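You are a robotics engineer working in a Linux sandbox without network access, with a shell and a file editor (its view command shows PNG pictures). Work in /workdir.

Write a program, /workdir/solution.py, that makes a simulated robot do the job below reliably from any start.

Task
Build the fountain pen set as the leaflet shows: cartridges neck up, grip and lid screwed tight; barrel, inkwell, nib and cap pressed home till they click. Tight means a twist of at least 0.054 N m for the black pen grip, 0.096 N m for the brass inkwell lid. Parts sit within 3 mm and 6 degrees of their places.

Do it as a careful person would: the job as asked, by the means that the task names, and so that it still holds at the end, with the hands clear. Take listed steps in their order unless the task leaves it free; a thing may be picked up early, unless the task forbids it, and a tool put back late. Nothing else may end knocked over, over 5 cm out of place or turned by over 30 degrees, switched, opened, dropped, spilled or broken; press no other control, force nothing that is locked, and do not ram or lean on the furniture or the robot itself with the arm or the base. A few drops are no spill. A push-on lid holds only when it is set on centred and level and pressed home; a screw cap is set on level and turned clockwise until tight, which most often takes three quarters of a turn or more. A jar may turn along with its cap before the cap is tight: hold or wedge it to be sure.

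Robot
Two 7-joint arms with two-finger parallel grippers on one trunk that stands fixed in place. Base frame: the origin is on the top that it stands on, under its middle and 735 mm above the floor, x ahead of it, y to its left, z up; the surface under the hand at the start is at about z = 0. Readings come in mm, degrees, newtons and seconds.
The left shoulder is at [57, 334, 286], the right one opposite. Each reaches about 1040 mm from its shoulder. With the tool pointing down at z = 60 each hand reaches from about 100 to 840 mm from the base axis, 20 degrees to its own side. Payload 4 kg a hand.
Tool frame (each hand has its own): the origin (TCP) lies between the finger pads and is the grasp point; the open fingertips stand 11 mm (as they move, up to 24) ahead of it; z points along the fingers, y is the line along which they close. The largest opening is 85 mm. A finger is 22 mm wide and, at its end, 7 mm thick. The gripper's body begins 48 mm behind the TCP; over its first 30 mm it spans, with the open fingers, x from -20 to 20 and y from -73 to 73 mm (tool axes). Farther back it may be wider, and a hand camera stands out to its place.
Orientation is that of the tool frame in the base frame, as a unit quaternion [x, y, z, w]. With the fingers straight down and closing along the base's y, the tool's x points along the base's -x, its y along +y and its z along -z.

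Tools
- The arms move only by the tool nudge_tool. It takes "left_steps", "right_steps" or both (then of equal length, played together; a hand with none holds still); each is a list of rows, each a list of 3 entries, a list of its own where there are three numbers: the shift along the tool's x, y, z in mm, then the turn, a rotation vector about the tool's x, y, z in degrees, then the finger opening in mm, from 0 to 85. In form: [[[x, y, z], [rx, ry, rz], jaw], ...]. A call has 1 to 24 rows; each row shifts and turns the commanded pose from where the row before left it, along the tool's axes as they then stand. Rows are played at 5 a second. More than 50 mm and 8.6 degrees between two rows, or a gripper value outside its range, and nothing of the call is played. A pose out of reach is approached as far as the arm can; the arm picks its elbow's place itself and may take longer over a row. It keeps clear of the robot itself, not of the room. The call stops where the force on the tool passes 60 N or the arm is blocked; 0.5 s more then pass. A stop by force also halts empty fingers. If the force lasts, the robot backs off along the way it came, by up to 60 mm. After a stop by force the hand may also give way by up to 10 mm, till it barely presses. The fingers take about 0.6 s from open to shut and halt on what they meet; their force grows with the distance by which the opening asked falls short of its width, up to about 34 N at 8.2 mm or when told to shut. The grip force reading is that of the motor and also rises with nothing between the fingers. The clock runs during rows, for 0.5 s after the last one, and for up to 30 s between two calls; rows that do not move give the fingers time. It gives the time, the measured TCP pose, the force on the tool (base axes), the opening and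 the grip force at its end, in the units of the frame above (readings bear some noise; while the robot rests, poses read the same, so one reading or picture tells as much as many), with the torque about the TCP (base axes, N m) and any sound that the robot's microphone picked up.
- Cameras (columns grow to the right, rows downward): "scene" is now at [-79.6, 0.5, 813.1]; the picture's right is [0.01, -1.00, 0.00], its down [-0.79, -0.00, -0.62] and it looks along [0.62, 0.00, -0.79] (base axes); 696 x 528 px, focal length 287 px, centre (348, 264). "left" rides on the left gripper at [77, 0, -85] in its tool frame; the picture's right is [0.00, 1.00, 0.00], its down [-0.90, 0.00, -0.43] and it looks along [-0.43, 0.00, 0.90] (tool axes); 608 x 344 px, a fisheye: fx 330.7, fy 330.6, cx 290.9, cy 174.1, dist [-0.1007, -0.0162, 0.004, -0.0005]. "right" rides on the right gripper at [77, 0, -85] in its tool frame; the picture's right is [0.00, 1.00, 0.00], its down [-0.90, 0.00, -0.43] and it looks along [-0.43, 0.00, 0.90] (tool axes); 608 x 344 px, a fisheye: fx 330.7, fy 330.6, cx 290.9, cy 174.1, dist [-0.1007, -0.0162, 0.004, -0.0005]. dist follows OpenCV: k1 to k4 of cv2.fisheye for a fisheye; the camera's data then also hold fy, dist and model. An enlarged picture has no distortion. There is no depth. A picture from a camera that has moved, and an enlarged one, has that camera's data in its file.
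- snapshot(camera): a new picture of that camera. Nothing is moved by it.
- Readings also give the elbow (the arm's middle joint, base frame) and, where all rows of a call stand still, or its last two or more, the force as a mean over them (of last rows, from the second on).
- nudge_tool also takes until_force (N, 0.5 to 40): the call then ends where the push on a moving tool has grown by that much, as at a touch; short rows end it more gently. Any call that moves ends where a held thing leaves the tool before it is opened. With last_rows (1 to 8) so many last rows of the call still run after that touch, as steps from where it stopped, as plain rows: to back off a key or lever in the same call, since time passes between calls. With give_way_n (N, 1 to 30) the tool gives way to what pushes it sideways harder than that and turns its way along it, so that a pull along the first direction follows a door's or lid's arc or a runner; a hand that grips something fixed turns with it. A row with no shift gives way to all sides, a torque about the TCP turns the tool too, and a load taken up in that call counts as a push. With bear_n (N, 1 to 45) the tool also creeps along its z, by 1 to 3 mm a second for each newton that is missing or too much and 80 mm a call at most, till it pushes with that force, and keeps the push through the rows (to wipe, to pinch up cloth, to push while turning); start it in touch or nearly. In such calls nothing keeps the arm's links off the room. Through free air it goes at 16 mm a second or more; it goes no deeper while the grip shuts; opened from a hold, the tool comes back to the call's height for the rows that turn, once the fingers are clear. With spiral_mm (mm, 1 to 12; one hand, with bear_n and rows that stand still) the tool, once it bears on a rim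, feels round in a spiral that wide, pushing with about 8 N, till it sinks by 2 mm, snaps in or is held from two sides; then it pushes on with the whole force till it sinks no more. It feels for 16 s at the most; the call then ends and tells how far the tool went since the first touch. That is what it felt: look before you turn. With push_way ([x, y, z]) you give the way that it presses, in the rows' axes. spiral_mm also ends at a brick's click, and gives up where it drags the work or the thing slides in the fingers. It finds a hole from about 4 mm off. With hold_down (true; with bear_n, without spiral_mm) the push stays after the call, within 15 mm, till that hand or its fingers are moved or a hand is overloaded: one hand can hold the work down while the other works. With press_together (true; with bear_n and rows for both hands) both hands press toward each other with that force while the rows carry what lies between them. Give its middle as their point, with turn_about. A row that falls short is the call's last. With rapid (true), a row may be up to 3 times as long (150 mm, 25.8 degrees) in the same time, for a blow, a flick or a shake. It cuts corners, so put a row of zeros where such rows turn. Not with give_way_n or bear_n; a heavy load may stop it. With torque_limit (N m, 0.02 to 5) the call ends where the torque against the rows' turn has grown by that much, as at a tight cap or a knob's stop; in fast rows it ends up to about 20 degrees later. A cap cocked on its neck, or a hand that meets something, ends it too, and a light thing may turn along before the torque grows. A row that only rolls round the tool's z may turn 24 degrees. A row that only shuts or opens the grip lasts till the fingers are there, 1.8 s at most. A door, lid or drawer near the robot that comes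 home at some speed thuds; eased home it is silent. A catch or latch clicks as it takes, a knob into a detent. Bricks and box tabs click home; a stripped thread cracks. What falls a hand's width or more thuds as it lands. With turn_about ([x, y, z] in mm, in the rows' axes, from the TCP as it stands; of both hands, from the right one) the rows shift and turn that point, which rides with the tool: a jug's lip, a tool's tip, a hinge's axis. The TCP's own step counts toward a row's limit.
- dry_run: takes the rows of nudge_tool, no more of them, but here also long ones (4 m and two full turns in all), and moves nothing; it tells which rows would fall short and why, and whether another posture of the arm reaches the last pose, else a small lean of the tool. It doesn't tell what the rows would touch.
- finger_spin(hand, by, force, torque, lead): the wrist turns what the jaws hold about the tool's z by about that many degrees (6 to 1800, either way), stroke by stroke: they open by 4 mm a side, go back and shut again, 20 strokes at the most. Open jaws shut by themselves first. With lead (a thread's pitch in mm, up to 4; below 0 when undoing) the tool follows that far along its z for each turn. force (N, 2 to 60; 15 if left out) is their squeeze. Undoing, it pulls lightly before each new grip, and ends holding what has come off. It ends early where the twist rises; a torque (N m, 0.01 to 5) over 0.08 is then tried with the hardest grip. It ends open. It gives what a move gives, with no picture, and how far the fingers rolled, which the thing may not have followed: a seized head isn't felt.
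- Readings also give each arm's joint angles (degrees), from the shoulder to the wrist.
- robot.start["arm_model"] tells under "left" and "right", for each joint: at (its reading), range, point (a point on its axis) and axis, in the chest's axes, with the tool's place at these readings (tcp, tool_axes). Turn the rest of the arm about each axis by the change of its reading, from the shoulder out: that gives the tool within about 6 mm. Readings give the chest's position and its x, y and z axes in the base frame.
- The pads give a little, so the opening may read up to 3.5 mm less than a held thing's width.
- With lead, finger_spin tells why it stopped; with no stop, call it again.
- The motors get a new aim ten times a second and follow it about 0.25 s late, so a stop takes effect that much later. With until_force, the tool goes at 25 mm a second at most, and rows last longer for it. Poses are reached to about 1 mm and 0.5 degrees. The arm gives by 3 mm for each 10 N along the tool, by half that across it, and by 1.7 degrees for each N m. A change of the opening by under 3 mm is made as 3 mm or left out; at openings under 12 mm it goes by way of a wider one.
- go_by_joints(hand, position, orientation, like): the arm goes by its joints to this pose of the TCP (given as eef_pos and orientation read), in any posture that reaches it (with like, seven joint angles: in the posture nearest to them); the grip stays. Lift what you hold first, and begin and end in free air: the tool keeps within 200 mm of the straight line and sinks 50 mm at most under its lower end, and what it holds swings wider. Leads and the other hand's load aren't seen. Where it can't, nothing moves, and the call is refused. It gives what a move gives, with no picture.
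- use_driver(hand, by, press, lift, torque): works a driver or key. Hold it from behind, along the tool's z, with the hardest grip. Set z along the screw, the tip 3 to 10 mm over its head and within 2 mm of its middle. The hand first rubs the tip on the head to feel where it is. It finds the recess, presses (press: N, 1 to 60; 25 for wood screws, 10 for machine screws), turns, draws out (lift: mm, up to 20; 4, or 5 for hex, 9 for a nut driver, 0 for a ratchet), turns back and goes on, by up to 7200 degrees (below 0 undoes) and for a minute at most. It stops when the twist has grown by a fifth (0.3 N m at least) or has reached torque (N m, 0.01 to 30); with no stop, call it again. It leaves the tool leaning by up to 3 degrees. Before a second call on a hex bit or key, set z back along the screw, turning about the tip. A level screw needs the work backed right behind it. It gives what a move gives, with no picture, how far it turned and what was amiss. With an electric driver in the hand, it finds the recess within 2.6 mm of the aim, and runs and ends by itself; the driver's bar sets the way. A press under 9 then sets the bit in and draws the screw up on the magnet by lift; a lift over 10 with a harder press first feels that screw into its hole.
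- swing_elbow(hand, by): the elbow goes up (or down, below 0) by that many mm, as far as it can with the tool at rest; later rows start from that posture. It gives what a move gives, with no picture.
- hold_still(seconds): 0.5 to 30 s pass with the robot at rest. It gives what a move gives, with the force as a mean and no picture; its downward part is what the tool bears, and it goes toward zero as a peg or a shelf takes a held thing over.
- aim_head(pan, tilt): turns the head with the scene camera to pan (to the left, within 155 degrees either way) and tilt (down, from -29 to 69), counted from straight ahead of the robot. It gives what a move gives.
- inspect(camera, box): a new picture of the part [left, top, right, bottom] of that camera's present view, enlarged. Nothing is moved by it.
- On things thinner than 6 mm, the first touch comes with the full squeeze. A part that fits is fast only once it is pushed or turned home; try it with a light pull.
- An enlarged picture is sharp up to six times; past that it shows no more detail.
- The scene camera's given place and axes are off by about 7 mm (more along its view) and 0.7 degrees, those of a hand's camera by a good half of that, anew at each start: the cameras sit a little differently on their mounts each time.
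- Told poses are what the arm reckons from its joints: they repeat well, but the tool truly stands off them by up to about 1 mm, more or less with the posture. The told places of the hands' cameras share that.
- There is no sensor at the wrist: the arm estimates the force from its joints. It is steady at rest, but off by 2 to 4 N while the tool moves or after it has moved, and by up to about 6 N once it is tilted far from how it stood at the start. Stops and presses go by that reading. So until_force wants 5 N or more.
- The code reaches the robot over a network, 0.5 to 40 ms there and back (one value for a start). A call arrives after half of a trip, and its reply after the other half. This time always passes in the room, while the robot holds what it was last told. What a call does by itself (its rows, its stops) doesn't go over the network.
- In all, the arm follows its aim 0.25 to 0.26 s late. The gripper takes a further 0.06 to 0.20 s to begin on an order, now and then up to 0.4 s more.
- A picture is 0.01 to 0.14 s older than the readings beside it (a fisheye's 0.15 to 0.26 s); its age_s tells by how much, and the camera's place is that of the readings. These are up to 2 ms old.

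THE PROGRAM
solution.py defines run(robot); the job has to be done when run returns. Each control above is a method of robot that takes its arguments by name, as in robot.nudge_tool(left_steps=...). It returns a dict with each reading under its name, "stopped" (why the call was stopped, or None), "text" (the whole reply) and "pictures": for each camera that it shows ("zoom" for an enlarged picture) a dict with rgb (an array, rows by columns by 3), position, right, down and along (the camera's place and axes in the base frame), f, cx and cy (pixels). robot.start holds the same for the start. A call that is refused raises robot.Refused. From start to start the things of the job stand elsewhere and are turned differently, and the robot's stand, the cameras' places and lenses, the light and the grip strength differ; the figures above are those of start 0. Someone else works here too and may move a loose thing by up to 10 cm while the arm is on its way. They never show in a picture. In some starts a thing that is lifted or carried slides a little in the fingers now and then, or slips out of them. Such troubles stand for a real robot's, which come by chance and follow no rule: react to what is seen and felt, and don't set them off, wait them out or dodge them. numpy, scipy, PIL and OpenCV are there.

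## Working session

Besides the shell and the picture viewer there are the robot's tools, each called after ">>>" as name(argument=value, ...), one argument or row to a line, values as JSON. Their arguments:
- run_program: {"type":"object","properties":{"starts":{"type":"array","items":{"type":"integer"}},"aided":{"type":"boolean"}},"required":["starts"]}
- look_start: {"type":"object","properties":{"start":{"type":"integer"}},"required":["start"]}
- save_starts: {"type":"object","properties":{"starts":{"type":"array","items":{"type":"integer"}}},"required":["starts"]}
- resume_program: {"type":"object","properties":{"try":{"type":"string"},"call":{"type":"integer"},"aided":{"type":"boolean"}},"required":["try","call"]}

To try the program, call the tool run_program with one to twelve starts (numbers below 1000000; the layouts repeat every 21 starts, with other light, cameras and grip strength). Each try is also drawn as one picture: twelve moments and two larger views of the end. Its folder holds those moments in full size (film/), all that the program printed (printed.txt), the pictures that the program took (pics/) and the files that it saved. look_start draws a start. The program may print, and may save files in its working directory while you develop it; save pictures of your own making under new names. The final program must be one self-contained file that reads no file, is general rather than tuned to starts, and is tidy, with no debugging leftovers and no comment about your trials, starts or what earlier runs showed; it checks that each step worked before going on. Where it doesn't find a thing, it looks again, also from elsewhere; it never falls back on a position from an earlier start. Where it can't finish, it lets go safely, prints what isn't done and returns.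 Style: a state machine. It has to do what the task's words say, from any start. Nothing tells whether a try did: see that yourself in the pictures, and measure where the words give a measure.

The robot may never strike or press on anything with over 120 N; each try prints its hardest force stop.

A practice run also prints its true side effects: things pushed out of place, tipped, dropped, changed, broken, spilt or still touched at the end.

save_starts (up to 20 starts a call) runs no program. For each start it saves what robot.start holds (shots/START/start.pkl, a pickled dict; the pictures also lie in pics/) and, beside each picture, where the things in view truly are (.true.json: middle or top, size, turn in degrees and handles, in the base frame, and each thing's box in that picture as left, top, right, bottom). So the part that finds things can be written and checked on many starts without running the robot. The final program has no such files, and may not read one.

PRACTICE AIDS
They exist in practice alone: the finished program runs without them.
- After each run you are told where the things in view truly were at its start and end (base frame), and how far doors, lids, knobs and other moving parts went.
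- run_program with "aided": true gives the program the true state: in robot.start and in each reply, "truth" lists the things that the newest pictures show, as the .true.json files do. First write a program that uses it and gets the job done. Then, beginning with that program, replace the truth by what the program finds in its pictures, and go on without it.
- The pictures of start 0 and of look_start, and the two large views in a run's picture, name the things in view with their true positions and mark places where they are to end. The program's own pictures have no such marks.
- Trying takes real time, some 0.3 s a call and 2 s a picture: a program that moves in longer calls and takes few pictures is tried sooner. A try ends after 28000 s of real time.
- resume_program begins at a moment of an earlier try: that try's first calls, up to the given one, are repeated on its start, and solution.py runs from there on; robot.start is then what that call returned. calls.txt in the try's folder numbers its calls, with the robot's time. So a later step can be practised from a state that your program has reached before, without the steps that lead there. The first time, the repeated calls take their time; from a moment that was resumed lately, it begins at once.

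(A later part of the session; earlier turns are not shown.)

```bash
cd /workdir/dev/src && cat 1_geometry.py 2_shapes.py 3_vision.py
```

```text
"""Builds the fountain pen set in the order of its leaflet.

Lengths are in mm, angles in degrees, forces in N and twists in N m.
"""
import copy
import enum
import functools
import itertools
from dataclasses import dataclass, replace

import cv2
import numpy as np
from scipy.optimize import least_squares
from scipy.spatial.transform import Rotation

# ---------------------------------------------------------------- geometry

X, Y, Z = np.eye(3)


def vec(*values):
    return np.array(values, float)


def unit(v):
    return v / np.linalg.norm(v, axis=-1, keepdims=True)


def wrap(angle, period=360.0):
    return (angle + period / 2) % period - period / 2


def rot(rotvec):
    return Rotation.from_rotvec(rotvec, degrees=True).as_matrix()


def rotvec_of(axes):
    return Rotation.from_matrix(axes).as_rotvec(degrees=True)


def bearing(v):
    return float(np.degrees(np.arctan2(v[1], v[0])))


def level(angle):
    """The level unit vector of a bearing."""
    return rot(angle * Z)[:, 0]


def turn_between(a, b):
    """The rotation vector of the shortest turn from direction a to direction b."""
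    normal = np.cross(a, b)
    size = np.linalg.norm(normal)
    return normal * np.degrees(np.arctan2(size, a @ b)) / max(size, 1e-9)


class Pose:
    """A frame: its origin, and its axes as the columns of a matrix."""

    def __init__(self, origin=(0, 0, 0), axes=np.eye(3)):
        self.origin, self.axes = np.array(origin, float), np.array(axes, float)

    def __matmul__(self, other):
        return Pose(self.place(other.origin), self.axes @ other.axes)

    def place(self, points):
        return np.asarray(points, float) @ self.axes.T + self.origin

    def local(self, points):
        return (np.asarray(points, float) - self.origin) @ self.axes

    def inverse(self):
        return Pose(-self.origin @ self.axes, self.axes.T)

    def spun(self, angle):
        """The same frame, turned about its own z."""
        return Pose(self.origin, self.axes @ rot(angle * Z))

    def shifted(self, by):
        return Pose(self.origin + by, self.axes)

    def at_height(self, z):
        return self.shifted((z - self.origin[2]) * Z)

    def turned(self, rotvec, about=None):
        about = self.origin if about is None else about
        return Pose(about + rot(rotvec) @ (self.origin - about), rot(rotvec) @ self.axes)

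    @property
    def yaw(self):
        return bearing(self.axes[:, 0])

    @property
    def tilt(self):
        return float(np.degrees(np.arccos(np.clip(self.axes[2, 2], -1, 1))))


def apart(a, b):
    """The distance and the angle between two poses."""
    return np.linalg.norm(a.origin - b.origin), np.linalg.norm(rotvec_of(a.axes.T @ b.axes))


def near(a, b, distance, angle):
    return bool(np.all(np.less(apart(a, b), (distance, angle))))


def upright(origin, yaw=0.0):
    return Pose(origin, rot(yaw * Z))


def lying(origin, toward):
    """A frame with its z level along a bearing and its x straight down."""
    return Pose(origin, np.column_stack([-Z, np.cross(level(toward), -Z), level(toward)]))


def pointing_down(origin, heading, lean=(0, 0, 0)):
    """A tool pose with its camera toward a heading, leant by a rotation vector."""
    return Pose(origin, rot(lean) @ rot(heading * Z) @ np.diag([1.0, -1.0, -1.0]))


def heading_and_lean(tool):
    lean = turn_between(-Z, tool.axes[:, 2])
    return bearing(rot(-lean) @ tool.axes[:, 0]), lean


class Setback(Exception):
    """A step didn't work out and has to be taken up again."""


# ------------------------------------------------------------------ shapes

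BOARD_TOP = 9.0


class Solid:
    """A convex body between two outlines, given counter-clockwise, at two heights."""

    def __init__(self, material, heights, foot, top=None):
        self.material, self.smooth = material, len(foot) > 8
        self.foot, self.top = (np.column_stack([outline, np.full(len(foot), z)])
                               for outline, z in zip((foot, foot if top is None else top), heights))
        self.sides = unit(np.cross(np.roll(self.foot, -1, 0) - self.foot, self.top - self.foot))
        self.normals = np.vstack([self.sides, -Z, Z])
        self.offsets = np.r_[(self.sides * self.foot).sum(1), -heights[0], heights[1]]

    @property
    def corners(self):
        return np.vstack([self.foot, self.top])

    def hides(self, points, eye):
        depth = self.offsets - 0.1 - points @ self.normals.T
        rate = (eye - points) @ self.normals.T + 1e-9
        enter = np.where(rate < 0, depth / rate, 0).max(1)
        leave = np.where(rate > 0, depth / rate, 1).min(1)
        return enter < leave

    def edges(self, eye, spacing):
        """Points on the rims and on those sides that show as lines, with the lines' directions."""
        facing = ((eye - self.foot) * self.sides).sum(1) > 0
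        shown = facing != np.roll(facing, 1) if self.smooth else facing | np.roll(facing, 1)
        starts = np.vstack([self.foot, self.top, self.foot[shown]])
        spans = np.vstack([np.roll(self.foot, -1, 0), np.roll(self.top, -1, 0), self.top[shown]]) - starts
        ends = np.r_[0, np.cumsum(np.linalg.norm(spans, axis=1))]
        line, share = np.divmod(np.interp(np.arange(spacing / 2, ends[-1], spacing), ends, np.arange(len(ends))), 1)
        line = line.astype(int)
        return starts[line] + share[:, None] * spans[line], unit(spans[line])

    def skin(self, spacing):
        """Points spread over the whole surface."""
        count = len(self.foot)
        around = np.r_[0, np.cumsum(np.linalg.norm(np.roll(self.foot, -1, 0) - self.foot, axis=1))]
        along = np.arange(spacing / 2, around[-1], spacing)
        foot, top = (np.column_stack([np.interp(along, around, ring[np.arange(count + 1) % count, k]) for k in range(3)])
                     for ring in (self.foot, self.top))
        levels = round((top[0, 2] - foot[0, 2]) / spacing + 0.3)
        points = [foot + (k + 0.5) / levels * (top - foot) for k in range(levels)]
        for ring in (self.foot, self.top):
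            low, high = ring.min(0), ring.max(0)
            cells = np.maximum(np.round((high - low) / spacing), 1)
            grid = low + (np.indices(cells.astype(int)).reshape(3, -1).T + 0.5) * (high - low) / cells
            points.append(grid[(grid @ self.normals.T < self.offsets + 1e-6).all(1)])
        return np.vstack(points)


def circle(radius, at=(0, 0), corners=36, first=0.0):
    angles = np.radians(first + np.arange(corners) * 360 / corners)
    return radius * np.column_stack([np.cos(angles), np.sin(angles)]) + at


def hexagon(flats):
    return circle(flats / np.sqrt(3), corners=6, first=30)


def oblong(half_x, half_y, at=(0, 0)):
    return vec((1, 1), (-1, 1), (-1, -1), (1, -1)) * (half_x, half_y) + at


def rod(material, heights, radius, top_radius=None, at=(0, 0)):
    return Solid(material, heights, circle(radius, at), circle(top_radius or radius, at))


def mouth(height, outline, material="hole"):
    """The opening of a hole, as a thin patch on the face that it is sunk in."""
    return Solid(material, (height - 0.15, height + 0.15), outline)


class Shape:
    """A thing made of solids, with its foot at z = 0; `grain` is the spacing of its sample points."""

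    def __init__(self, grain, *solids):
        self.grain, self.solids = grain, solids
        self.corners = np.vstack([solid.corners for solid in solids])
        self.length = float(np.round(self.corners[:, 2].max()))
        self.span = np.ptp(self.corners, axis=0).max()
        skins = [solid.skin(2 * grain) for solid in solids]
        self.skin = np.vstack(skins)
        self.materials = np.repeat([solid.material for solid in solids], [len(skin) for skin in skins])

    def hides(self, points, eye):
        middle = self.length / 2 * Z
        rays = unit(eye - points)
        near = np.linalg.norm(np.cross(middle - points, rays), axis=1) < np.linalg.norm(self.corners - middle, axis=1).max()
        hidden = np.zeros(len(points), bool)
        if near.any():
            hidden[near] = np.any([solid.hides(points[near], eye) for solid in self.solids], 0)
        return hidden

    def edges(self, eye):
        points, directions = map(np.vstack, zip(*(solid.edges(eye, self.grain) for solid in self.solids)))
        shown = ~self.hides(points, eye)
        return points[shown], directions[shown]


class Group:
    """Shapes that keep their poses to one another."""

    def __init__(self, members):
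        self.members = list(members)
        self.corners = np.vstack([pose.place(shape.corners) for shape, pose in self.members])
        self.length, self.span = self.corners[:, 2].max(), np.ptp(self.corners, axis=0).max()
        self.skin = np.vstack([pose.place(shape.skin) for shape, pose in self.members])
        self.materials = np.concatenate([shape.materials for shape, _ in self.members])

    def hides(self, points, eye):
        return np.any([shape.hides(pose.local(points), pose.local(eye)) for shape, pose in self.members], 0)

    def edges(self, eye):
        lines = [(pose, *shape.edges(pose.local(eye))) for shape, pose in self.members]
        points = np.vstack([pose.place(points) for pose, points, _ in lines])
        shown = ~self.hides(points, eye)
        return points[shown], np.vstack([directions @ pose.axes.T for pose, _, directions in lines])[shown]


class Wire:
    """Lines that always show and black spots between them, each with its mirror image in y."""

    length = 0.0

    def __init__(self, lines, spots):
        ends = np.vstack([vec(*lines), vec(*lines) * (1, -1, 1)])
        self.points = np.vstack([np.linspace(a, b, 12) for a, b in ends])
        self.directions = np.repeat(unit(ends[:, 1] - ends[:, 0]), 12, 0)
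        self.skin = np.vstack([spots, vec(*spots) * (1, -1, 1)])
        self.materials = np.full(len(self.skin), "hole")

    def hides(self, points, eye):
        return np.zeros(len(points), bool)

    def edges(self, eye):
        return self.points, self.directions


BARREL = Shape(1.2, Solid("peach", (0, 70), hexagon(15)), mouth(70, circle(5.5)))
CARTRIDGE = Shape(0.8, rod("blue", (0, 63.5), 3.68), rod("pale", (63.5, 69), 3.68, 2.3), rod("pale", (69, 73), 2.3))
GRIP = Shape(0.7, mouth(0, circle(3.9)), rod("black", (0, 6.9), 4.95), rod("brass", (6.9, 12), 7.2),
             rod("black", (12, 31), 5.8), rod("black", (31, 35), 5.8, 5.1), mouth(35, circle(3.3)))
NIB = Shape(0.5, rod("black", (0, 10), 3.0), rod("brass", (10, 17), 4.2), rod("black", (17, 29), 2.4, 1.0, (0, 0.4)),
            Solid("brass", (17, 23.3), oblong(2.4, 0.25, (0, -0.9)), oblong(3.2, 0.25, (0, -0.9))),
            Solid("brass", (23.3, 33.6), oblong(3.2, 0.25, (0, -0.9)), oblong(0.1, 0.25, (0, -0.9))))
CAP = Shape(1.0, mouth(0, circle(6.6)), rod("brass", (1, 4.9), 8.25), rod("peach", (0, 52.1), 8.1),
            rod("peach", (52.1, 53.6), 8.1, 6.6))
CLIP = Shape(0.6, Solid("brass", (14.5, 48), oblong(0.45, 1.3, (9.5, 0))))
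INKWELL = Shape(1.5, Solid("blue", (0, 31), oblong(21, 21)), rod("brass", (31, 40), 13), mouth(40, circle(8.9)))
LID = Shape(1.2, mouth(0, circle(13.5), "brass"), rod("brass", (0, 11.1), 16), rod("brass", (11.1, 13), 15.1, 0.1))
STAND = Shape(2.0, Solid("green", (0, 21), oblong(92, 42)), mouth(21, oblong(22, 22, (-58, 0)), "green"),
              rod("brass", (21, 24), 16), rod("brass", (24, 48), 12), mouth(48, hexagon(15.3)),
              *(rod("brass", (21, 42), 6, at=(58, y)) for y in (-17.8, 17.8)),
              *(mouth(42, circle(4.2, (58, y))) for y in (-17.8, 17.8)))
BOARD = Shape(8.0, Solid("cream", (-BOARD_TOP, 0), oblong(380, 150)))
PEN_RACK = Shape(2.5, Solid("wood", (0, 14), oblong(80, 20)), mouth(14, circle(6)))
CARTRIDGE_RACK = Shape(2.5, Solid("wood", (0, 14), oblong(70, 20)))
PEG = Shape(1.0, rod("wood", (0, 11.5), 5.1))
LEAFLET = Shape(8.0, Solid("cream", (0, 265), oblong(210, 96), oblong(210, 1)))

OPEN_HAND = Wire(lines=[((9.4, 43.65, 9.82), (9.4, 48.65, 9.82)), ((7, 42.65, 11), (-7, 42.65, 11)),
                        ((-10.9, 42.65, 6), (-10.9, 42.65, -24)), ((-10.9, 42.95, -26.3), (-10.9, 44.95, -26.3)),
                        ((10.9, 44.65, -26.3), (10.9, 47.15, -26.3)), ((10.9, 44.23, 6), (10.9, 44.23, -22)),
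                        ((10.9, 49.32, 7), (10.9, 49.32, -12)), ((10.68, 8.4, -48.76), (10.68, 14.7, -48.76)),
                        ((10.68, 1.56, -50.45), (10.68, 7.04, -48.97)), ((10.68, 15.26, -49.3), (10.68, 15.26, -51.3))],
                 spots=[(x, 42.65, z) for x in (-8, 0, 8) for z in (-22, -8, 7)])


def fingertip(opening):
    """How far the fingertips stand ahead of the TCP."""
    return float(np.interp(opening, [0, 20, 32, 40, 50, 60, 72, 85], [24.2, 24.1, 23.4, 22.5, 21, 18.8, 15.5, 11]))


def hand_boxes(opening):
    """The hand as boxes in the tool frame, each as its spans in x, y and z; the fingers come first."""
    inner, tip = opening / 2, fingertip(opening)
    finger = [((-11, 11), (inner, inner + 6.7), (tip - 37.4, tip)),
              ((-7.5, 7.5), (inner + 6.7, inner + 13), (-20, tip - 6)),
              ((-14, 14), (inner + 5, inner + 34), (-40, tip - 42))]
    mirrored = [(xs, (-ys[1], -ys[0]), zs) for xs, ys, zs in finger]
    return finger + mirrored + [
        ((-20, 20), (-74, 74), (-80, -44)), ((-38, 38), (-42, 42), (-140, -80)), ((-55, -30), (-15, 15), (-120, -84)),
        ((37, 99), (-14, 14), (-122, -83)), ((-47, 80), (-47, 47), (-200, -140))]


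def finger_shapes(opening):
    return Shape(20.0, *(Solid("black", zs, oblong(np.ptp(xs) / 2, np.ptp(ys) / 2, (np.mean(xs), np.mean(ys))))
                         for xs, ys, zs in hand_boxes(opening)[:6]))


# ------------------------------------------------------------------ vision

# A material's logarithmic brightness, redness and blueness, against the board's.
TONES = {
    "cream": ((-0.5, 0.5), (-0.06, 0.02), (-0.03, 0.12)),
    "wood": ((-0.8, 0.2), (0.12, 0.21), (-0.38, -0.18)),
    "peach": ((-1.0, 0.3), (0.24, 0.45), (-0.32, -0.05)),
    "brass": ((-1.5, 0.6), (0.05, 0.38), (-1.6, -0.45)),
    "blue": ((-1.8, 0.0), (-0.6, 0.2), (0.25, 1.3)),
    "green": ((-1.4, 0.3), (-0.45, -0.09), (-0.1, 0.12)),
    "black": ((-3.5, -1.0), (-0.08, 0.18), (-0.25, 0.15)),
    "hole": ((-4.0, -0.9), (-2.0, 2.0), (-2.0, 2.0)),
    "pale": ((-0.5, 0.4), (-0.1, 0.02), (0.09, 0.25)),
}
TONE_SLACK = vec(0.3, 0.04, 0.08)
EDGE_WEIGHTS = vec(1.0, 3.0, 1.5)
UNSURE = 0.4  # the score of a thing that is hidden
SEEN = 0.5    # the least score of a thing that shows


def tones_of(rgb):
    red, green, blue = np.moveaxis(np.log(rgb.astype(np.float32) + 6), -1, 0)
    return np.stack([green, red - green, blue - green], -1)


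def sample(image, pixels):
    flat = pixels.reshape(-1, pixels.shape[-2], 2).astype(np.float32)
    return cv2.remap(image, flat, None, cv2.INTER_LINEAR).reshape(pixels.shape[:-1] + image.shape[2:])


def thinned(rows, count):
    return rows[np.linspace(0, len(rows) - 1, min(count, len(rows))).astype(int)]


class Picture:
    """An enlarged picture, with its camera's pose and what hides things from it."""

    def __init__(self, shot, camera, board_tone=(0, 0, 0), screens=()):
        self.camera, self.screens = camera, list(screens)
        self.focal, self.centre = shot["f"], vec(shot["cx"], shot["cy"]) - 0.5
        self.size = vec(*shot["rgb"].shape[1::-1])
        self.tones = cv2.GaussianBlur(tones_of(shot["rgb"]), (0, 0), 0.8) - np.float32(board_tone)
        self.maps = {}

    def project(self, points):
        seen = self.camera.local(points)
        return self.centre + self.focal * seen[..., :2] / np.maximum(seen[..., 2:], 1)

    def lift(self, pixel, height):
        """The point at a given height that shows at a pixel."""
        ray = self.camera.axes @ np.r_[(pixel - self.centre) / self.focal, 1]
        return self.camera.origin + ray * (height - self.camera.origin[2]) / ray[2]

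    def scale(self, point):
        """Pixels for each mm."""
        return self.focal / self.camera.local(point)[2]

    def inset(self, point):
        """How far inside the picture's border a point shows, in pixels."""
        pixel = self.project(point)
        return min(*pixel, *(self.size - pixel))

    def screened(self, things, point, radius):
        """The same picture, with those of the things as screens that may hide something near a point."""
        picture = copy.copy(self)
        picture.screens = list(self.screens)
        for shape, pose in things:
            pixels = (self.project(pose.place(shape.corners)) - self.project(point)) / self.scale(point)
            if shape is not BOARD and np.all(pixels.min(0) < radius) and np.all(pixels.max(0) > -radius):
                picture.screens.append((shape, pose))
        return picture

    def shows(self, points):
        pixels = self.project(points)
        shown = ((pixels > 2) & (pixels < self.size - 3)).all(-1)
        for shape, pose in self.screens:
            shown &= ~shape.hides(pose.local(points), pose.local(self.camera.origin))
        return shown

    def likeness(self, material):
        """From 0 to 1 for each pixel: how well its colour goes with a material."""
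        if material not in self.maps:
            low, high = np.float32(TONES[material]).T
            beyond = np.maximum(np.maximum(low - self.tones, self.tones - high), 0) / np.float32(TONE_SLACK)
            self.maps[material] = np.exp(-(beyond ** 2).sum(-1))
        return self.maps[material]

    def patches(self, material, things, near):
        """The area and middle pixel of each patch of a material where no known thing shows in that colour."""
        scale = self.scale(near)
        mask = (cv2.GaussianBlur(self.likeness(material), (0, 0), scale) > 0.5).astype(np.uint8)
        for shape, pose in [*self.screens, *things]:
            for solid in shape.solids:
                if solid.material in (material, "hole") or shape is LEAFLET:
                    hull = cv2.convexHull(np.clip(self.project(pose.place(solid.corners)), -9999, 9999).astype(np.int32))
                    cv2.fillConvexPoly(mask, hull, 0)
                    cv2.polylines(mask, [hull], True, 0, round(5 * scale) + 1)
        _, _, stats, middles = cv2.connectedComponentsWithStats(mask)
        return [(area, middle) for area, middle in zip(stats[1:, cv2.CC_STAT_AREA] / scale ** 2, middles[1:]) if area > 15]

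    def tone_at(self, points):
        return np.median(sample(self.tones, self.project(points[self.shows(points)])), 0)

    def lines(self, blur):
        """For each pixel, the doubled angle of the edge there as a vector up to 1 long."""
        blur = round(max(blur, 0.8), 1)
        if blur not in self.maps:
            soft = cv2.GaussianBlur(self.tones * np.float32(EDGE_WEIGHTS), (0, 0), blur)
            down, right = (blur * slope for slope in np.gradient(soft, axis=(0, 1)))
            power = (right ** 2 + down ** 2).sum(-1, keepdims=True) + 0.06 ** 2
            self.maps[blur] = np.stack([(right ** 2 - down ** 2).sum(-1), 2 * (right * down).sum(-1)], -1) / power
        return self.maps[blur]

    def outline(self, shape, pose):
        """The shape's edge points that show, in its own frame, and the edges' normals in the picture."""
        points, directions = shape.edges(pose.local(self.camera.origin))
        shown = self.shows(pose.place(points))
        points, directions = points[shown], directions[shown]
        along = unit(self.project(pose.place(points + 0.1 * directions)) - self.project(pose.place(points)) + 1e-9)
        return points, along[:, ::-1] * (1, -1)

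    def scores(self, shape, pose, shifts=np.zeros((1, 3)), blur=0.5):
        """From 0 to 1 for each shift of the pose: how well the shape's edges and colours show there."""
        budget = max(80000 // len(shifts), 150)
        points, normals = (thinned(rows, budget) for rows in self.outline(shape, pose))
        skin, materials = thinned(shape.skin, 2 * budget), thinned(shape.materials, 2 * budget)
        facing = ~shape.hides(skin, pose.local(self.camera.origin))
        shown = facing & self.shows(pose.place(skin))
        if len(points) < 20 or shown.sum() < 5:
            return np.zeros(len(shifts))
        doubled = np.column_stack([normals[:, 0] ** 2 - normals[:, 1] ** 2, 2 * normals.prod(1)])
        found = sample(self.lines(blur * self.scale(pose.origin)), self.project(pose.place(points) + shifts[:, None]))
        edges = (found * doubled).sum(-1).mean(1)
        colours, weights = [], []
        for material in sorted(set(materials[shown])):
            spots = pose.place(skin[shown & (materials == material)])
            colours.append(sample(self.likeness(material), self.project(spots + shifts[:, None])).mean(1))
            weights.append(np.sqrt(len(spots)))
        evidence = min(1.0, 1.4 * shown.sum() / facing.sum())
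        return UNSURE + evidence * ((edges + np.average(colours, 0, weights)) / 2 - UNSURE)

    def crossings(self, pixels, normals, reach):
        """For each pixel, the offset along its normal to the clearest edge near it, and that edge's weight."""
        steps = np.linspace(-reach - 1, reach + 1, int(4 * reach) + 5)
        rows = sample(self.tones, pixels[:, None] + steps[:, None] * normals[:, None]) * EDGE_WEIGHTS
        slope = np.linalg.norm(rows[:, 2:] - rows[:, :-2], axis=-1)
        steps = steps[1:-1]
        peaks = (slope[:, 1:-1] >= slope[:, :-2]) & (slope[:, 1:-1] > slope[:, 2:])
        merit = peaks * slope[:, 1:-1] / (slope[:, 1:-1] + 0.1) * np.exp(-(steps[1:-1] / reach) ** 2)
        best = merit.argmax(1)
        before, at, after = (slope[np.arange(len(best)), best + k] for k in range(3))
        between = (before - after) / (2 * np.minimum(before - 2 * at + after, -1e-6))
        return steps[best + 1] + np.clip(between, -1, 1) * (steps[1] - steps[0]), merit.max(1)


def line(reach, step, direction):
    return np.arange(-(reach // step), reach // step + 1)[:, None] * step * direction


def disc(reach, step, plane=(X, Y)):
    shifts = (line(reach, step, plane[0])[:, None] + line(reach, step, plane[1])).reshape(-1, 3)
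    return shifts[np.linalg.norm(shifts, axis=1) <= reach]


def search(picture, shape, poses, shifts):
    """The best of the poses, each tried at all the shifts, and its score."""
    blur = 0.6 * np.linalg.norm(np.diff(shifts, axis=0), axis=1).min()
    tried = [(picture.scores(shape, pose, shifts, blur), pose) for pose in poses]
    scores, pose = max(tried, key=lambda entry: entry[0].max())
    return pose.shifted(shifts[scores.argmax()]), scores.max()


def refine(picture, shape, start, give, frame=np.eye(3), reaches=(2.0, 1.2, 0.7, 0.5), about=None):
    """Fits the shape's edges to the picture's.

    `give` tells how far the pose may leave its start: along the frame's three axes, then round them.
    """
    about = start.place(shape.length / 2 * Z) if about is None else about
    scale = picture.scale(about)

    def moved(change):
        return start.turned(frame @ (change[3:] * give[3:]), about).shifted(frame @ (change[:3] * give[:3]))

    def misfit(change):
        gaps = ((picture.project(moved(change).place(points)) - pixels) * normals).sum(1) - offsets
        gaps = gaps / (0.25 * reach)
        return np.r_[np.sign(gaps) * np.sqrt(weights * np.log1p(gaps ** 2) * 60 / len(gaps)), change]

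    change = np.zeros(6)
    for reach in np.maximum(np.multiply(reaches, scale), 1.5):
        points, normals = picture.outline(shape, moved(change))
        if len(points) < 20:
            break
        pixels = picture.project(moved(change).place(points))
        offsets, weights = picture.crossings(pixels, normals, reach)
        change = least_squares(misfit, change, method="lm", max_nfev=60).x
    return moved(change)
```

```bash
cd /workdir/dev/src && cat 4_arms.py 5_world.py 6_eyes.py
```

```text
# -------------------------------------------------------------------- arms

WRIST_BACK = 310.0
MAX_ROWS = 24


class Link:
    """The line to the robot: keeps the newest readings and what was heard."""

    def __init__(self, robot):
        self.robot, self.readings, self.sounds = robot, robot.start, []

    def call(self, control, **arguments):
        try:
            reply = getattr(self.robot, control)(**arguments)
        except self.robot.Refused as refusal:
            raise Setback(f"{control} was refused: {refusal}") from refusal
        if "left_eef_pos" in reply:
            self.readings = reply
        self.sounds += [line[6:].strip() for line in reply["text"].splitlines() if line.startswith("heard:")]
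        return reply

    def heard(self, sound):
        return any(sound in line for line in self.sounds)


class Arm:
    def __init__(self, link, name):
        self.link, self.name = link, name
        self.side = 1 if name == "left" else -1
        self.shoulder = vec(58, 334 * self.side, 286)
        self.rest = pointing_down((330, 540 * self.side, 300), 0)
        self.jaw = 85.0
        self.noted = None, None

    def reading(self, what):
        return self.link.readings[f"{self.name}_{what}"]

    @property
    def tool(self):
        readings, pose = self.noted
        if readings is self.link.readings:
            return pose
        return Pose(self.reading("eef_pos"), Rotation.from_quat(self.reading("orientation")).as_matrix())

    def note(self, tool):
        """Takes a finer reading of the tool's pose, which holds till the next readings come."""
        self.noted = self.link.readings, tool

    @property
    def width(self):
        return self.reading("gripper_width")

    @property
    def upthrust(self):
        return self.reading("force")[2]

    def to_wrist(self, tool):
        return tool.origin - WRIST_BACK * tool.axes[:, 2] - self.shoulder

    def swing(self, tool):
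        """How far the camera faces away from straight out; the last joint has to make up for it."""
        return wrap(heading_and_lean(tool)[0] - bearing(self.to_wrist(tool)))

    def path(self, start, goal, start_swing, pace, roll_pace=8.0):
        """Poses from start to goal, a row apart, that never wind the last joint through its end."""
        heading0, lean0 = heading_and_lean(start)
        heading1, lean1 = heading_and_lean(goal)
        wanted = self.swing(goal) - start_swing + bearing(self.to_wrist(goal)) - bearing(self.to_wrist(start))
        roll = wanted + wrap(heading1 - heading0 - wanted)
        shift = goal.origin - start.origin
        turn = abs(roll) + np.linalg.norm(lean1 - lean0)
        count = int(np.ceil(max(np.linalg.norm(shift) / pace, turn / roll_pace, 1)))
        return [pointing_down(start.origin + t * shift, heading0 + t * roll, lean0 + t * (lean1 - lean0))
                for t in np.arange(1, count + 1) / count]

    def play(self, rows, **options):
        for first in range(0, len(rows), MAX_ROWS):
            reply = self.link.call("nudge_tool", **{f"{self.name}_steps": rows[first:first + MAX_ROWS]}, **options)
            if reply["stopped"]:
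                break
        return reply

    def row(self, shift=(0, 0, 0), turn=(0, 0, 0)):
        return [[float(v) for v in shift], [float(v) for v in turn], float(self.jaw)]

    def move(self, *goals, pace=35.0, roll_pace=8.0, **options):
        """Goes through the goals and returns why the robot stopped short, if it did."""
        poses = [self.tool]
        joint = -self.side * self.reading("joint angles")[6]
        swing = joint + wrap(self.swing(poses[0]) - joint)
        for goal in goals:
            poses += self.path(poses[-1], goal, swing, pace, roll_pace)
            swing = self.swing(goal)
        steps = [a.inverse() @ b for a, b in zip(poses, poses[1:])]
        return self.play([self.row(step.origin, rotvec_of(step.axes)) for step in steps], **options)["stopped"]

    def shift(self, by, pace=15.0, **options):
        return self.move(self.tool.shifted(by), pace=pace, **options)

    def roll(self, angle, pace, sink=0.0, **options):
        """Turns about the tool's z, clockwise as seen from behind it."""
        count = int(np.ceil(abs(angle) / pace))
        return self.play([self.row(sink / count * Z, angle / count * Z)] * count, **options)["stopped"]

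    def set_jaw(self, opening):
        self.jaw = opening
        self.play([self.row()] * 3)
        return self.width

    def unfold(self):
        """Takes the elbow-up posture at the arm's resting place."""
        out = bearing(self.to_wrist(self.rest))
        like = [-self.side * out, 5, 0, 105, 0, 70, self.side * out]
        self.link.call("go_by_joints", hand=self.name, position=self.rest.origin.tolist(),
                       orientation=Rotation.from_matrix(self.rest.axes).as_quat().tolist(), like=like)


# ------------------------------------------------------------------- world

@dataclass(frozen=True)
class Kind:
    """What is known of a loose thing."""
    shape: Shape
    colour: str             # the material that gives it away
    symmetry: float         # the turn after which it is the same again; 0 if it is round
    width: float = 0.0      # between the pads, held from above
    pinch: float = 0.0      # the height of the fingertips on it, held from above
    headings: tuple = ()    # where the hand's camera may be, seen from it
    waist: float = 0.0      # the height on it of the pads' middle, held crosswise

    @property
    def area(self):
        """About how large it shows."""
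        return 0.7 * np.sort(np.ptp(self.shape.corners, axis=0))[1:].prod()


ALL_ROUND = tuple(range(0, 360, 15))
KINDS = {
    "stand": Kind(STAND, "green", 360),
    "inkwell": Kind(INKWELL, "blue", 90, 42.0, 14.0, (0, 90, 180, 270), 0.0),
    "lid": Kind(LID, "brass", 0, 32.0, 3.5, ALL_ROUND, -6.0),
    "barrel": Kind(BARREL, "peach", 60, 15.0, 36.0, (30, 90, 150, 210, 270, 330), 18.0),
    "cap": Kind(CAP, "peach", 360, 16.2, 22.0, (0, 15, -15, 30, -30, 45, -45), 1.0),
    "grip": Kind(GRIP, "black", 0, 11.6, 19.0, ALL_ROUND, 3.0),
    "cartridge": Kind(CARTRIDGE, "blue", 0, 7.4, 38.0, ALL_ROUND, 21.0),
    "nib": Kind(NIB, "brass", 360, 8.4, 12.0, ALL_ROUND, -3.0),
}
FIXTURES = {
    "board": (BOARD, Pose()),
    "pen rack": (PEN_RACK, Pose((-125, 70, 0))),
    "cartridge rack": (CARTRIDGE_RACK, Pose((202, -70, 0))),
    "peg": (PEG, Pose((-260.4, 14.8, 0))),
}
RACKED = {"barrel": (-70, 70, 0), "nib": (-180, 70, 4),
          "cartridge 1": (157, -70, 0), "cartridge 2": (202, -70, 0), "cartridge 3": (247, -70, 0)}
LOOSE = ["stand", "inkwell", "lid", "barrel", "cap", "grip", "cartridge 1", "cartridge 2", "cartridge 3", "nib"]


def kind_of(name):
    return KINDS[name.split()[0]]


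def middle_of(shape, pose):
    return pose.place(shape.length / 2 * Z)


@dataclass
class Hold:
    """A part in a hand, with its pose in the tool's frame."""
    arm: Arm
    name: str
    part: Pose
    aside: bool = False  # it is only held to be set down where there is more room

    @property
    def slant(self):
        """The angle between the part's axis and the hand's: 0 if its top is toward the hand."""
        return 180 - self.part.tilt


class Relief:
    """The height of what stands on the table, cell by cell."""

    CELL, CORNER, SIZE = 2.0, vec(-100, -800), (500, 800)

    def __init__(self, things):
        self.heights, self.widened = np.zeros(self.SIZE, np.float32), {}
        for shape, pose in things:
            for solid in shape.solids:
                cells = self.cells(pose.place(solid.corners))
                area = tuple(slice(low, high + 1) for low, high in zip(cells.min(0), cells.max(0)))
                spots = np.moveaxis(np.mgrid[area], 0, -1) * self.CELL + self.CORNER
                normals = solid.normals @ pose.axes.T
                limits = (solid.offsets + normals @ pose.origin - spots @ normals[:, :2].T) / (normals[:, 2] + 1e-9)
                top = limits[..., normals[:, 2] > -1e-9].min(-1)
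                bottom = limits[..., normals[:, 2] <= -1e-9].max(-1)
                self.heights[area] = np.maximum(self.heights[area], np.where(top > bottom, top, 0))

    def cells(self, points):
        return np.clip(np.round((points[..., :2] - self.CORNER) / self.CELL).astype(int), 0, np.array(self.SIZE) - 1)

    def under(self, points, margin=0):
        """The greatest height within the margin of each point."""
        if margin not in self.widened:
            across = 2 * round(margin / self.CELL) + 1
            self.widened[margin] = cv2.dilate(self.heights, cv2.getStructuringElement(cv2.MORPH_ELLIPSE, (across, across)))
        cells = self.cells(points)
        return self.widened[margin][cells[..., 0], cells[..., 1]]


class World:
    """Where things are: fixtures and loose things in the base frame, built-in parts in the stand's."""

    def __init__(self):
        self.fixed, self.loose, self.built = {}, {}, {}

    def lay_board(self, board, leaflet):
        self.fixed = {name: (shape, board @ pose) for name, (shape, pose) in FIXTURES.items()}
        self.fixed["leaflet"] = (LEAFLET, leaflet)
        self.loose = {name: board @ Pose(spot) for name, spot in RACKED.items() if name not in self.built}

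    @property
    def board(self):
        return self.fixed["board"][1]

    @property
    def stand(self):
        return self.loose["stand"]

    def shape(self, name):
        if name == "stand":
            return Group([(STAND, Pose()), *((kind_of(part).shape, pose) for part, pose in self.built.items())])
        return kind_of(name).shape

    def things(self, without=()):
        poses = dict(self.loose)
        if "stand" in poses and "stand" not in without:
            poses.update({name: self.stand @ pose for name, pose in self.built.items()})
        things = {**self.fixed, **{name: (kind_of(name).shape, pose) for name, pose in poses.items()}}
        return [thing for name, thing in things.items() if name not in without]

    def racked(self, name):
        return name in RACKED and name in self.loose and near(self.loose[name], self.board @ Pose(RACKED[name]), 5, 20)

    def column(self, spot):
        """The parts that are built in at a spot of the stand, from the bottom up."""
        return [name for name, pose in self.built.items() if np.allclose(pose.origin[:2], spot)]

    def top_at(self, spot):
        return self.stand.origin[2] + max(self.built[name].origin[2] + kind_of(name).shape.length for name in self.column(spot))

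    def relief(self, without=()):
        return Relief(self.things(without))


# -------------------------------------------------------------------- eyes

MOUNT = Pose((76.9, -0.1, -84.45), rot(-25.5 * Y) @ np.column_stack([Y, -X, Z]))
SCENERY = Group(FIXTURES.values())
SURE = 0.6  # a score that needs no second look
AT_REST = vec(5, 5, 0, 0, 0, 5)  # how far a fit may move a thing that rests on something


@dataclass
class Fit:
    pose: Pose
    score: float


def best_fit(fits):
    return max(fits, key=lambda fit: fit.score, default=Fit(Pose(), 0.0))


def camera_of(shot):
    axes = np.column_stack([shot["right"], shot["down"], shot["along"]])
    return Pose(shot["position"], Rotation.from_matrix(axes).as_matrix())


def grid(xs, ys, zs):
    return vec(*itertools.product(xs, ys, zs))


def around(point, radius):
    return point + radius * unit(grid((-1, 0, 1), (-1, 0, 1), (-1, 0, 1)) + 1e-9)


def resting_poses(name, floor, picture, pixel):
    """Lists of poses on a floor with the thing's middle at a pixel: standing, lying and upside down."""
    kind = kind_of(name)
    turns = np.arange(0, kind.symmetry, 12) if name in ("stand", "inkwell", "barrel") else [0]
    standing = [rot(turn * Z) for turn in turns]
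    level_axes = [lying((0, 0, 0), toward).axes for toward in range(0, 360, 12)]
    attitudes = [standing] if name == "stand" else [standing, level_axes, [axes @ rot(180 * X) for axes in standing]]

    def resting(axes):
        middle = axes @ (kind.shape.length / 2 * Z)
        height = floor - (kind.shape.corners @ axes.T)[:, 2].min() + middle[2]
        return Pose(picture.lift(pixel, height) - middle, axes)

    return [[resting(axes) for axes in attitude] for attitude in attitudes]


def with_roll_seen(picture, name, pose):
    """The pose of the cap or the nib, turned about its axis to where the clip or the blade shows."""
    if name == "cap":
        picture = picture.screened([(CAP, pose)], pose.origin, 100)
    mark = CLIP if name == "cap" else NIB
    fit = best_fit(Fit(pose.spun(turn), picture.scores(mark, pose.spun(turn), blur=0.3)[0]) for turn in range(0, 360, 4))
    if fit.score < SEEN:
        return pose.spun(bearing(-pose.local(picture.camera.origin)))
    return refine(picture, mark, fit.pose, vec(0, 0, 0, 0, 0, 5), pose.axes, reaches=(0.5, 0.4))


class Eyes:
    """Takes pictures, finds things in them and keeps the world up to date."""

    def __init__(self, link, world):
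        self.link, self.world = link, world
        self.lenses = link.readings["pictures"]
        self.mounts = {"left": MOUNT, "right": MOUNT}
        self.tones = dict.fromkeys(self.lenses, (0, 0, 0))
        self.head = Pose()

    def zoom(self, name, camera, points):
        """An enlarged shot of the part of a camera's view that takes in the points."""
        lens, seen = self.lenses[name], camera.local(points)
        off = np.linalg.norm(seen[:, :2], axis=1, keepdims=True) + 1e-9
        angles = np.arctan2(off, seen[:, 2:])
        pixels = (lens["cx"], lens["cy"]) + lens["f"] * seen[:, :2] / off * (np.tan(angles) if name == "scene" else angles)
        box = np.clip([pixels.min(0), pixels.max(0)], 0, lens["rgb"].shape[1::-1])
        return self.link.call("inspect", camera=name, box=[int(side) for side in box.ravel()])["pictures"]["zoom"]

    def from_head(self, points):
        return Picture(self.zoom("scene", self.head, points), self.head, self.tones["scene"])

    def from_hand(self, arm, points):
        """A picture from a hand's camera; its data also give the best reading of the tool's pose."""
        self.link.call("hold_still", seconds=0.5)
        shot = self.zoom(arm.name, arm.tool @ MOUNT, points)
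        arm.note(camera_of(shot) @ MOUNT.inverse())
        return Picture(shot, arm.tool @ self.mounts[arm.name], self.tones[arm.name], [(finger_shapes(arm.width), arm.tool)])

    def find_board(self):
        """Finds the board and the leaflet behind it with the head's camera."""
        self.link.call("aim_head", pan=0, tilt=62)
        self.link.call("hold_still", seconds=0.5)
        shot = self.link.call("snapshot", camera="scene")["pictures"]["scene"]
        self.head = camera_of(shot)
        ahead = vec(320, 0, BOARD_TOP)
        self.tones["scene"] = Picture(shot, self.head).tone_at(ahead + disc(90, 10))
        whole = Picture(shot, self.head, self.tones["scene"])
        board, _ = search(whole, SCENERY, [upright(ahead, yaw) for yaw in range(0, 360, 3)], disc(200, 10))
        picture = self.from_head(board.place(grid((-420, 420), (-190, 190), (0,))))
        board, _ = search(picture, SCENERY, [board.spun(turn) for turn in (0, -1, 1, -2, 2)], disc(16, 2))
        seen = refine(picture, SCENERY, board, vec(10, 10, 10, 1, 1, 1), reaches=(8, 5, 3, 2))
        if picture.scores(SCENERY, seen, blur=1.5)[0] < SEEN:
            raise Setback("the board is not in sight")
        behind = board.at_height(0) @ Pose((0, 300, 0))
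        leaflet, _ = search(whole, LEAFLET, [behind.spun(turn) for turn in range(-12, 13, 3)], disc(120, 5))
        self.world.lay_board(seen, leaflet)
        self.move_board(upright(seen.origin, seen.yaw).at_height(BOARD_TOP))

    def move_board(self, board):
        """Takes over a better pose of the board, and corrects the head camera's pose to agree with it."""
        change = board @ self.world.board.inverse()
        leaflet = change @ self.world.fixed["leaflet"][1]
        self.head = change @ self.head
        self.world.lay_board(board, upright(leaflet.origin, leaflet.yaw).at_height(0))

    def calibrate(self, arm, rack):
        """With the open hand over a rack: finds how the hand's camera sits and sees, and returns the rack's middle."""
        shape, pose = self.world.fixed[rack]
        self.tones[arm.name] = (0, 0, 0)
        picture = self.from_hand(arm, around(pose.origin, 120))
        self.tones[arm.name] = picture.tone_at(pose.origin + disc(100, 5))
        picture.tones -= np.float32(self.tones[arm.name])

        fingers = Picture(self.zoom(arm.name, MOUNT, grid((-25, 25), (-55, 55), (-55, 25))), MOUNT, self.tones[arm.name])
        right, down, along = MOUNT.axes.T
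        hand, score = search(fingers, OPEN_HAND, map(Pose, line(16, 1, along)), disc(11, 0.75, (right, down)))
        self.mounts[arm.name] = refine(fingers, OPEN_HAND, hand, vec(3, 3, 3, 0.6, 0.6, 0.6)).inverse() @ MOUNT
        picture.camera = arm.tool @ self.mounts[arm.name]

        picture = picture.screened([(kind_of(name).shape, part) for name, part in self.world.loose.items()], pose.origin, 120)
        pose, _ = search(picture, shape, [pose.spun(turn) for turn in (0, -2, 2)], disc(36, 2))
        pose = refine(picture, shape, pose, AT_REST, reaches=(3, 2, 1.2, 0.8))
        if min(score, picture.scores(shape, pose)[0]) < SEEN:
            raise Setback(f"the {arm.name} hand's camera doesn't see its fingers over the {rack}")
        return pose.origin

    def survey(self, without=()):
        """Confirms the loose things where they were, and searches for the others."""
        board = self.world.board
        pictures = [self.from_head(board.place(grid((-30 * side, 520 * side), (-220, 230), (0,)))) for side in (-1, 1)]
        names = [name for name in LOOSE if name not in self.world.built and name not in without]
        for name in [name for name in names if name in self.world.loose and not self.world.racked(name)]:
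            fit = self.match(name, pictures, [self.world.loose[name]], 4)
            if fit.score < SEEN or not near(fit.pose, self.world.loose[name], 3, 10):
                self.keep(name, self.second_look(name, fit))
        for name in [name for name in names if name not in self.world.loose]:
            self.keep(name, best_fit(self.second_look(name, fit) for fit in self.find(name, pictures)))

    def scan(self, arm, spot, names):
        """Searches for things round a spot with a hand's camera."""
        pictures = [self.from_hand(arm, around(spot + offset, 130)) for offset in grid((-90, 90), (-90, 90), (0,))]
        for name in names:
            self.keep(name, best_fit(self.find(name, pictures)))

    def keep(self, name, fit):
        self.world.loose[name] = fit.pose
        if fit.score < SEEN:
            del self.world.loose[name]

    def second_look(self, name, fit):
        if fit.score >= SURE:
            return fit
        shape = self.world.shape(name)
        picture = self.from_head(around(middle_of(shape, fit.pose), shape.span / 2 + 60))
        return self.match(name, [picture], [fit.pose], 4)

    def match(self, name, pictures, poses, reach):
        """The best fit of a resting thing near one of the poses, in the picture that shows most of it."""
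        shape = self.world.shape(name)
        middle = middle_of(shape, poses[0])
        picture = max(pictures, key=lambda picture: picture.inset(middle))
        picture = picture.screened(self.world.things([name]), middle, shape.span / 2 + reach)
        pose, _ = search(picture, shape, poses, disc(reach, max(1.0, reach / 8)))
        give, frame = AT_REST, np.eye(3)
        if 30 < pose.tilt < 150:
            give, frame = AT_REST + vec(0, 0, 0, 0, 3, 0), rot(bearing(pose.axes[:, 2]) * Z)
        elif kind_of(name).symmetry in (0, 360) and name != "stand":
            give = AT_REST * (1, 1, 1, 1, 1, 0)
        if give[5]:
            pose, _ = search(picture, shape, [pose.turned(turn * Z, middle_of(shape, pose)) for turn in (0, -3, 3, -6, 6)],
                             disc(3, 1))
        pose = refine(picture, shape, pose, give, frame)
        return Fit(pose, picture.scores(shape, pose)[0])

    def find(self, name, pictures):
        """The likeliest fits of a thing, tried in all its ways of resting on the unexplained patches of its colour."""
        kind, relief, board = kind_of(name), self.world.relief(), self.world.board
        patches = [(abs(np.log(area / kind.area)), pixel, picture) for picture in pictures
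                   for area, pixel in picture.patches(kind.colour, self.world.things(), board.origin)
                   if np.all(np.abs(board.local(picture.lift(pixel, BOARD_TOP))[:2]) < (530, 270))]
        fits = []
        for _, pixel, picture in sorted(patches, key=lambda patch: patch[0])[:7]:
            floors = {round(float(relief.under(picture.lift(pixel, z)))) for z in (0, 15, 35)}
            for floor in [BOARD_TOP] if name == "stand" else [floor for floor in floors if floor < 35]:
                for poses in resting_poses(name, floor, picture, pixel):
                    fit = self.match(name, pictures, poses, 27 if name == "stand" else 12)
                    skin = fit.pose.place(kind.shape.skin)
                    buried = np.mean(skin[:, 2] < relief.under(skin) - 2)
                    if buried < 0.03:
                        fits.append(Fit(fit.pose, fit.score - 0.04 * (fit.pose.tilt > 150)))
            if best_fit(fits).score >= SURE:
                return [best_fit(fits)]
        return sorted(fits, key=lambda fit: -fit.score)[:3]

    def sight(self, arm, name):
        """Looks closely at a loose thing from the hand that is over it."""
        shape, pose = self.world.shape(name), self.world.loose[name]
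        picture = self.from_hand(arm, around(middle_of(shape, pose), shape.span / 2 + 22))
        fit = self.match(name, [picture], [pose], 12)
        if not self.world.racked(name):
            flipped = self.match(name, [picture], [pose @ Pose(shape.length * Z, rot(180 * X))], 12)
            fit = flipped if flipped.score > fit.score + 0.03 else fit
            if name in ("cap", "nib"):
                fit.pose = with_roll_seen(picture, name, fit.pose)
        self.keep(name, fit)
        if name not in self.world.loose:
            raise Setback(f"the {name} is no longer where it was")

    def in_hand(self, picture, hold, doubt=0.7):
        """Corrects the pose of a held part, which may have slid or swung between the pads; returns it in the base frame."""
        shape, tool = kind_of(hold.name).shape, hold.arm.tool
        pose, pads = tool @ hold.part, tool.place(12 * Z)
        swung = [pose.turned(turn * tool.axes[:, 1], pads) for turn in (0, -4, 4, -8, 8, -14, 14, -20, 20)]
        slides = line(15, 1, tool.axes[:, 2]) if hold.slant < 45 else disc(10, 1, tool.axes.T[::2])
        found, _ = search(picture, shape, swung, slides)
        pose = pose if near(found, pose, 2.5, 5) else found
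        spin = 3 * (0 < kind_of(hold.name).symmetry < 360)
        pose = refine(picture, shape, pose, vec(doubt, doubt, 0.4, 0.5, 1.5, spin), tool.axes, about=pads)
        if picture.scores(shape, pose)[0] >= SEEN:
            hold.part = tool.inverse() @ (with_roll_seen(picture, "cap", pose) if hold.name == "cap" else pose)
        return tool @ hold.part

    def offered(self, taker, hold, offer):
        """Corrects the pose of a part that is held out to the taking hand, as that hand's camera sees it."""
        shape, pose = kind_of(hold.name).shape, offer @ hold.part
        middle = middle_of(shape, pose)
        picture = self.from_hand(taker, around(middle, shape.span / 2 + 15))
        picture = picture.screened([(finger_shapes(hold.arm.width), offer)], middle, 100)
        pose, _ = search(picture, shape, [pose], disc(7, 0.75, picture.camera.axes.T[:2]))
        pose = refine(picture, shape, pose, vec(1, 1, 1, 1.5, 1.5, 0), pose.axes)
        if picture.scores(shape, pose)[0] >= SEEN:
            hold.part = offer.inverse() @ (with_roll_seen(picture, hold.name, pose) if hold.name == "cap" else pose)

    def host(self, picture, step):
        """Fits the stand, then the parts that the step's part goes on; returns the stand's frame as these have it."""
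        self.keep("stand", self.match("stand", [picture], [self.world.stand], 10))
        if "stand" not in self.world.loose:
            raise Setback("the stand is no longer where it was")
        stand = self.world.stand
        under = [name for name in self.world.column(step.spot) if name != step.part][-2:]
        if not under:
            return stand
        column = Group((kind_of(name).shape, self.world.built[name]) for name in under)
        top = stand.place((*step.spot, column.length))
        picture = picture.screened(self.world.things(under), top, 80)
        pose, _ = search(picture, column, [stand], disc(4, 0.75))
        return refine(picture, column, pose, vec(2, 2, 0.1, 1, 1, 2), reaches=(1.2, 0.7, 0.5), about=top)

    def seated(self, arm, step):
        """Looks at a part that was let go on the stand; returns its pose, or None if it isn't there."""
        shape, believed = kind_of(step.part).shape, self.world.built[step.part]
        middle = middle_of(shape, self.world.stand @ believed)
        picture = self.from_hand(arm, np.vstack([around(middle, shape.span / 2 + 10), around(middle - 30 * Z, 50)]))
        host = self.host(picture, step)
        picture = picture.screened(self.world.things([step.part]), middle, shape.span)
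        pose, _ = search(picture, shape, [host @ believed], line(8, 0.5, host.axes[:, 2]))
        pose = refine(picture, shape, pose, vec(0.2, 0.2, 2, 1, 1, 0), about=pose.origin)
        if picture.scores(shape, pose)[0] < SEEN:
            return None
        self.world.built[step.part] = believed.at_height(host.local(pose.origin)[2])
        return pose
```

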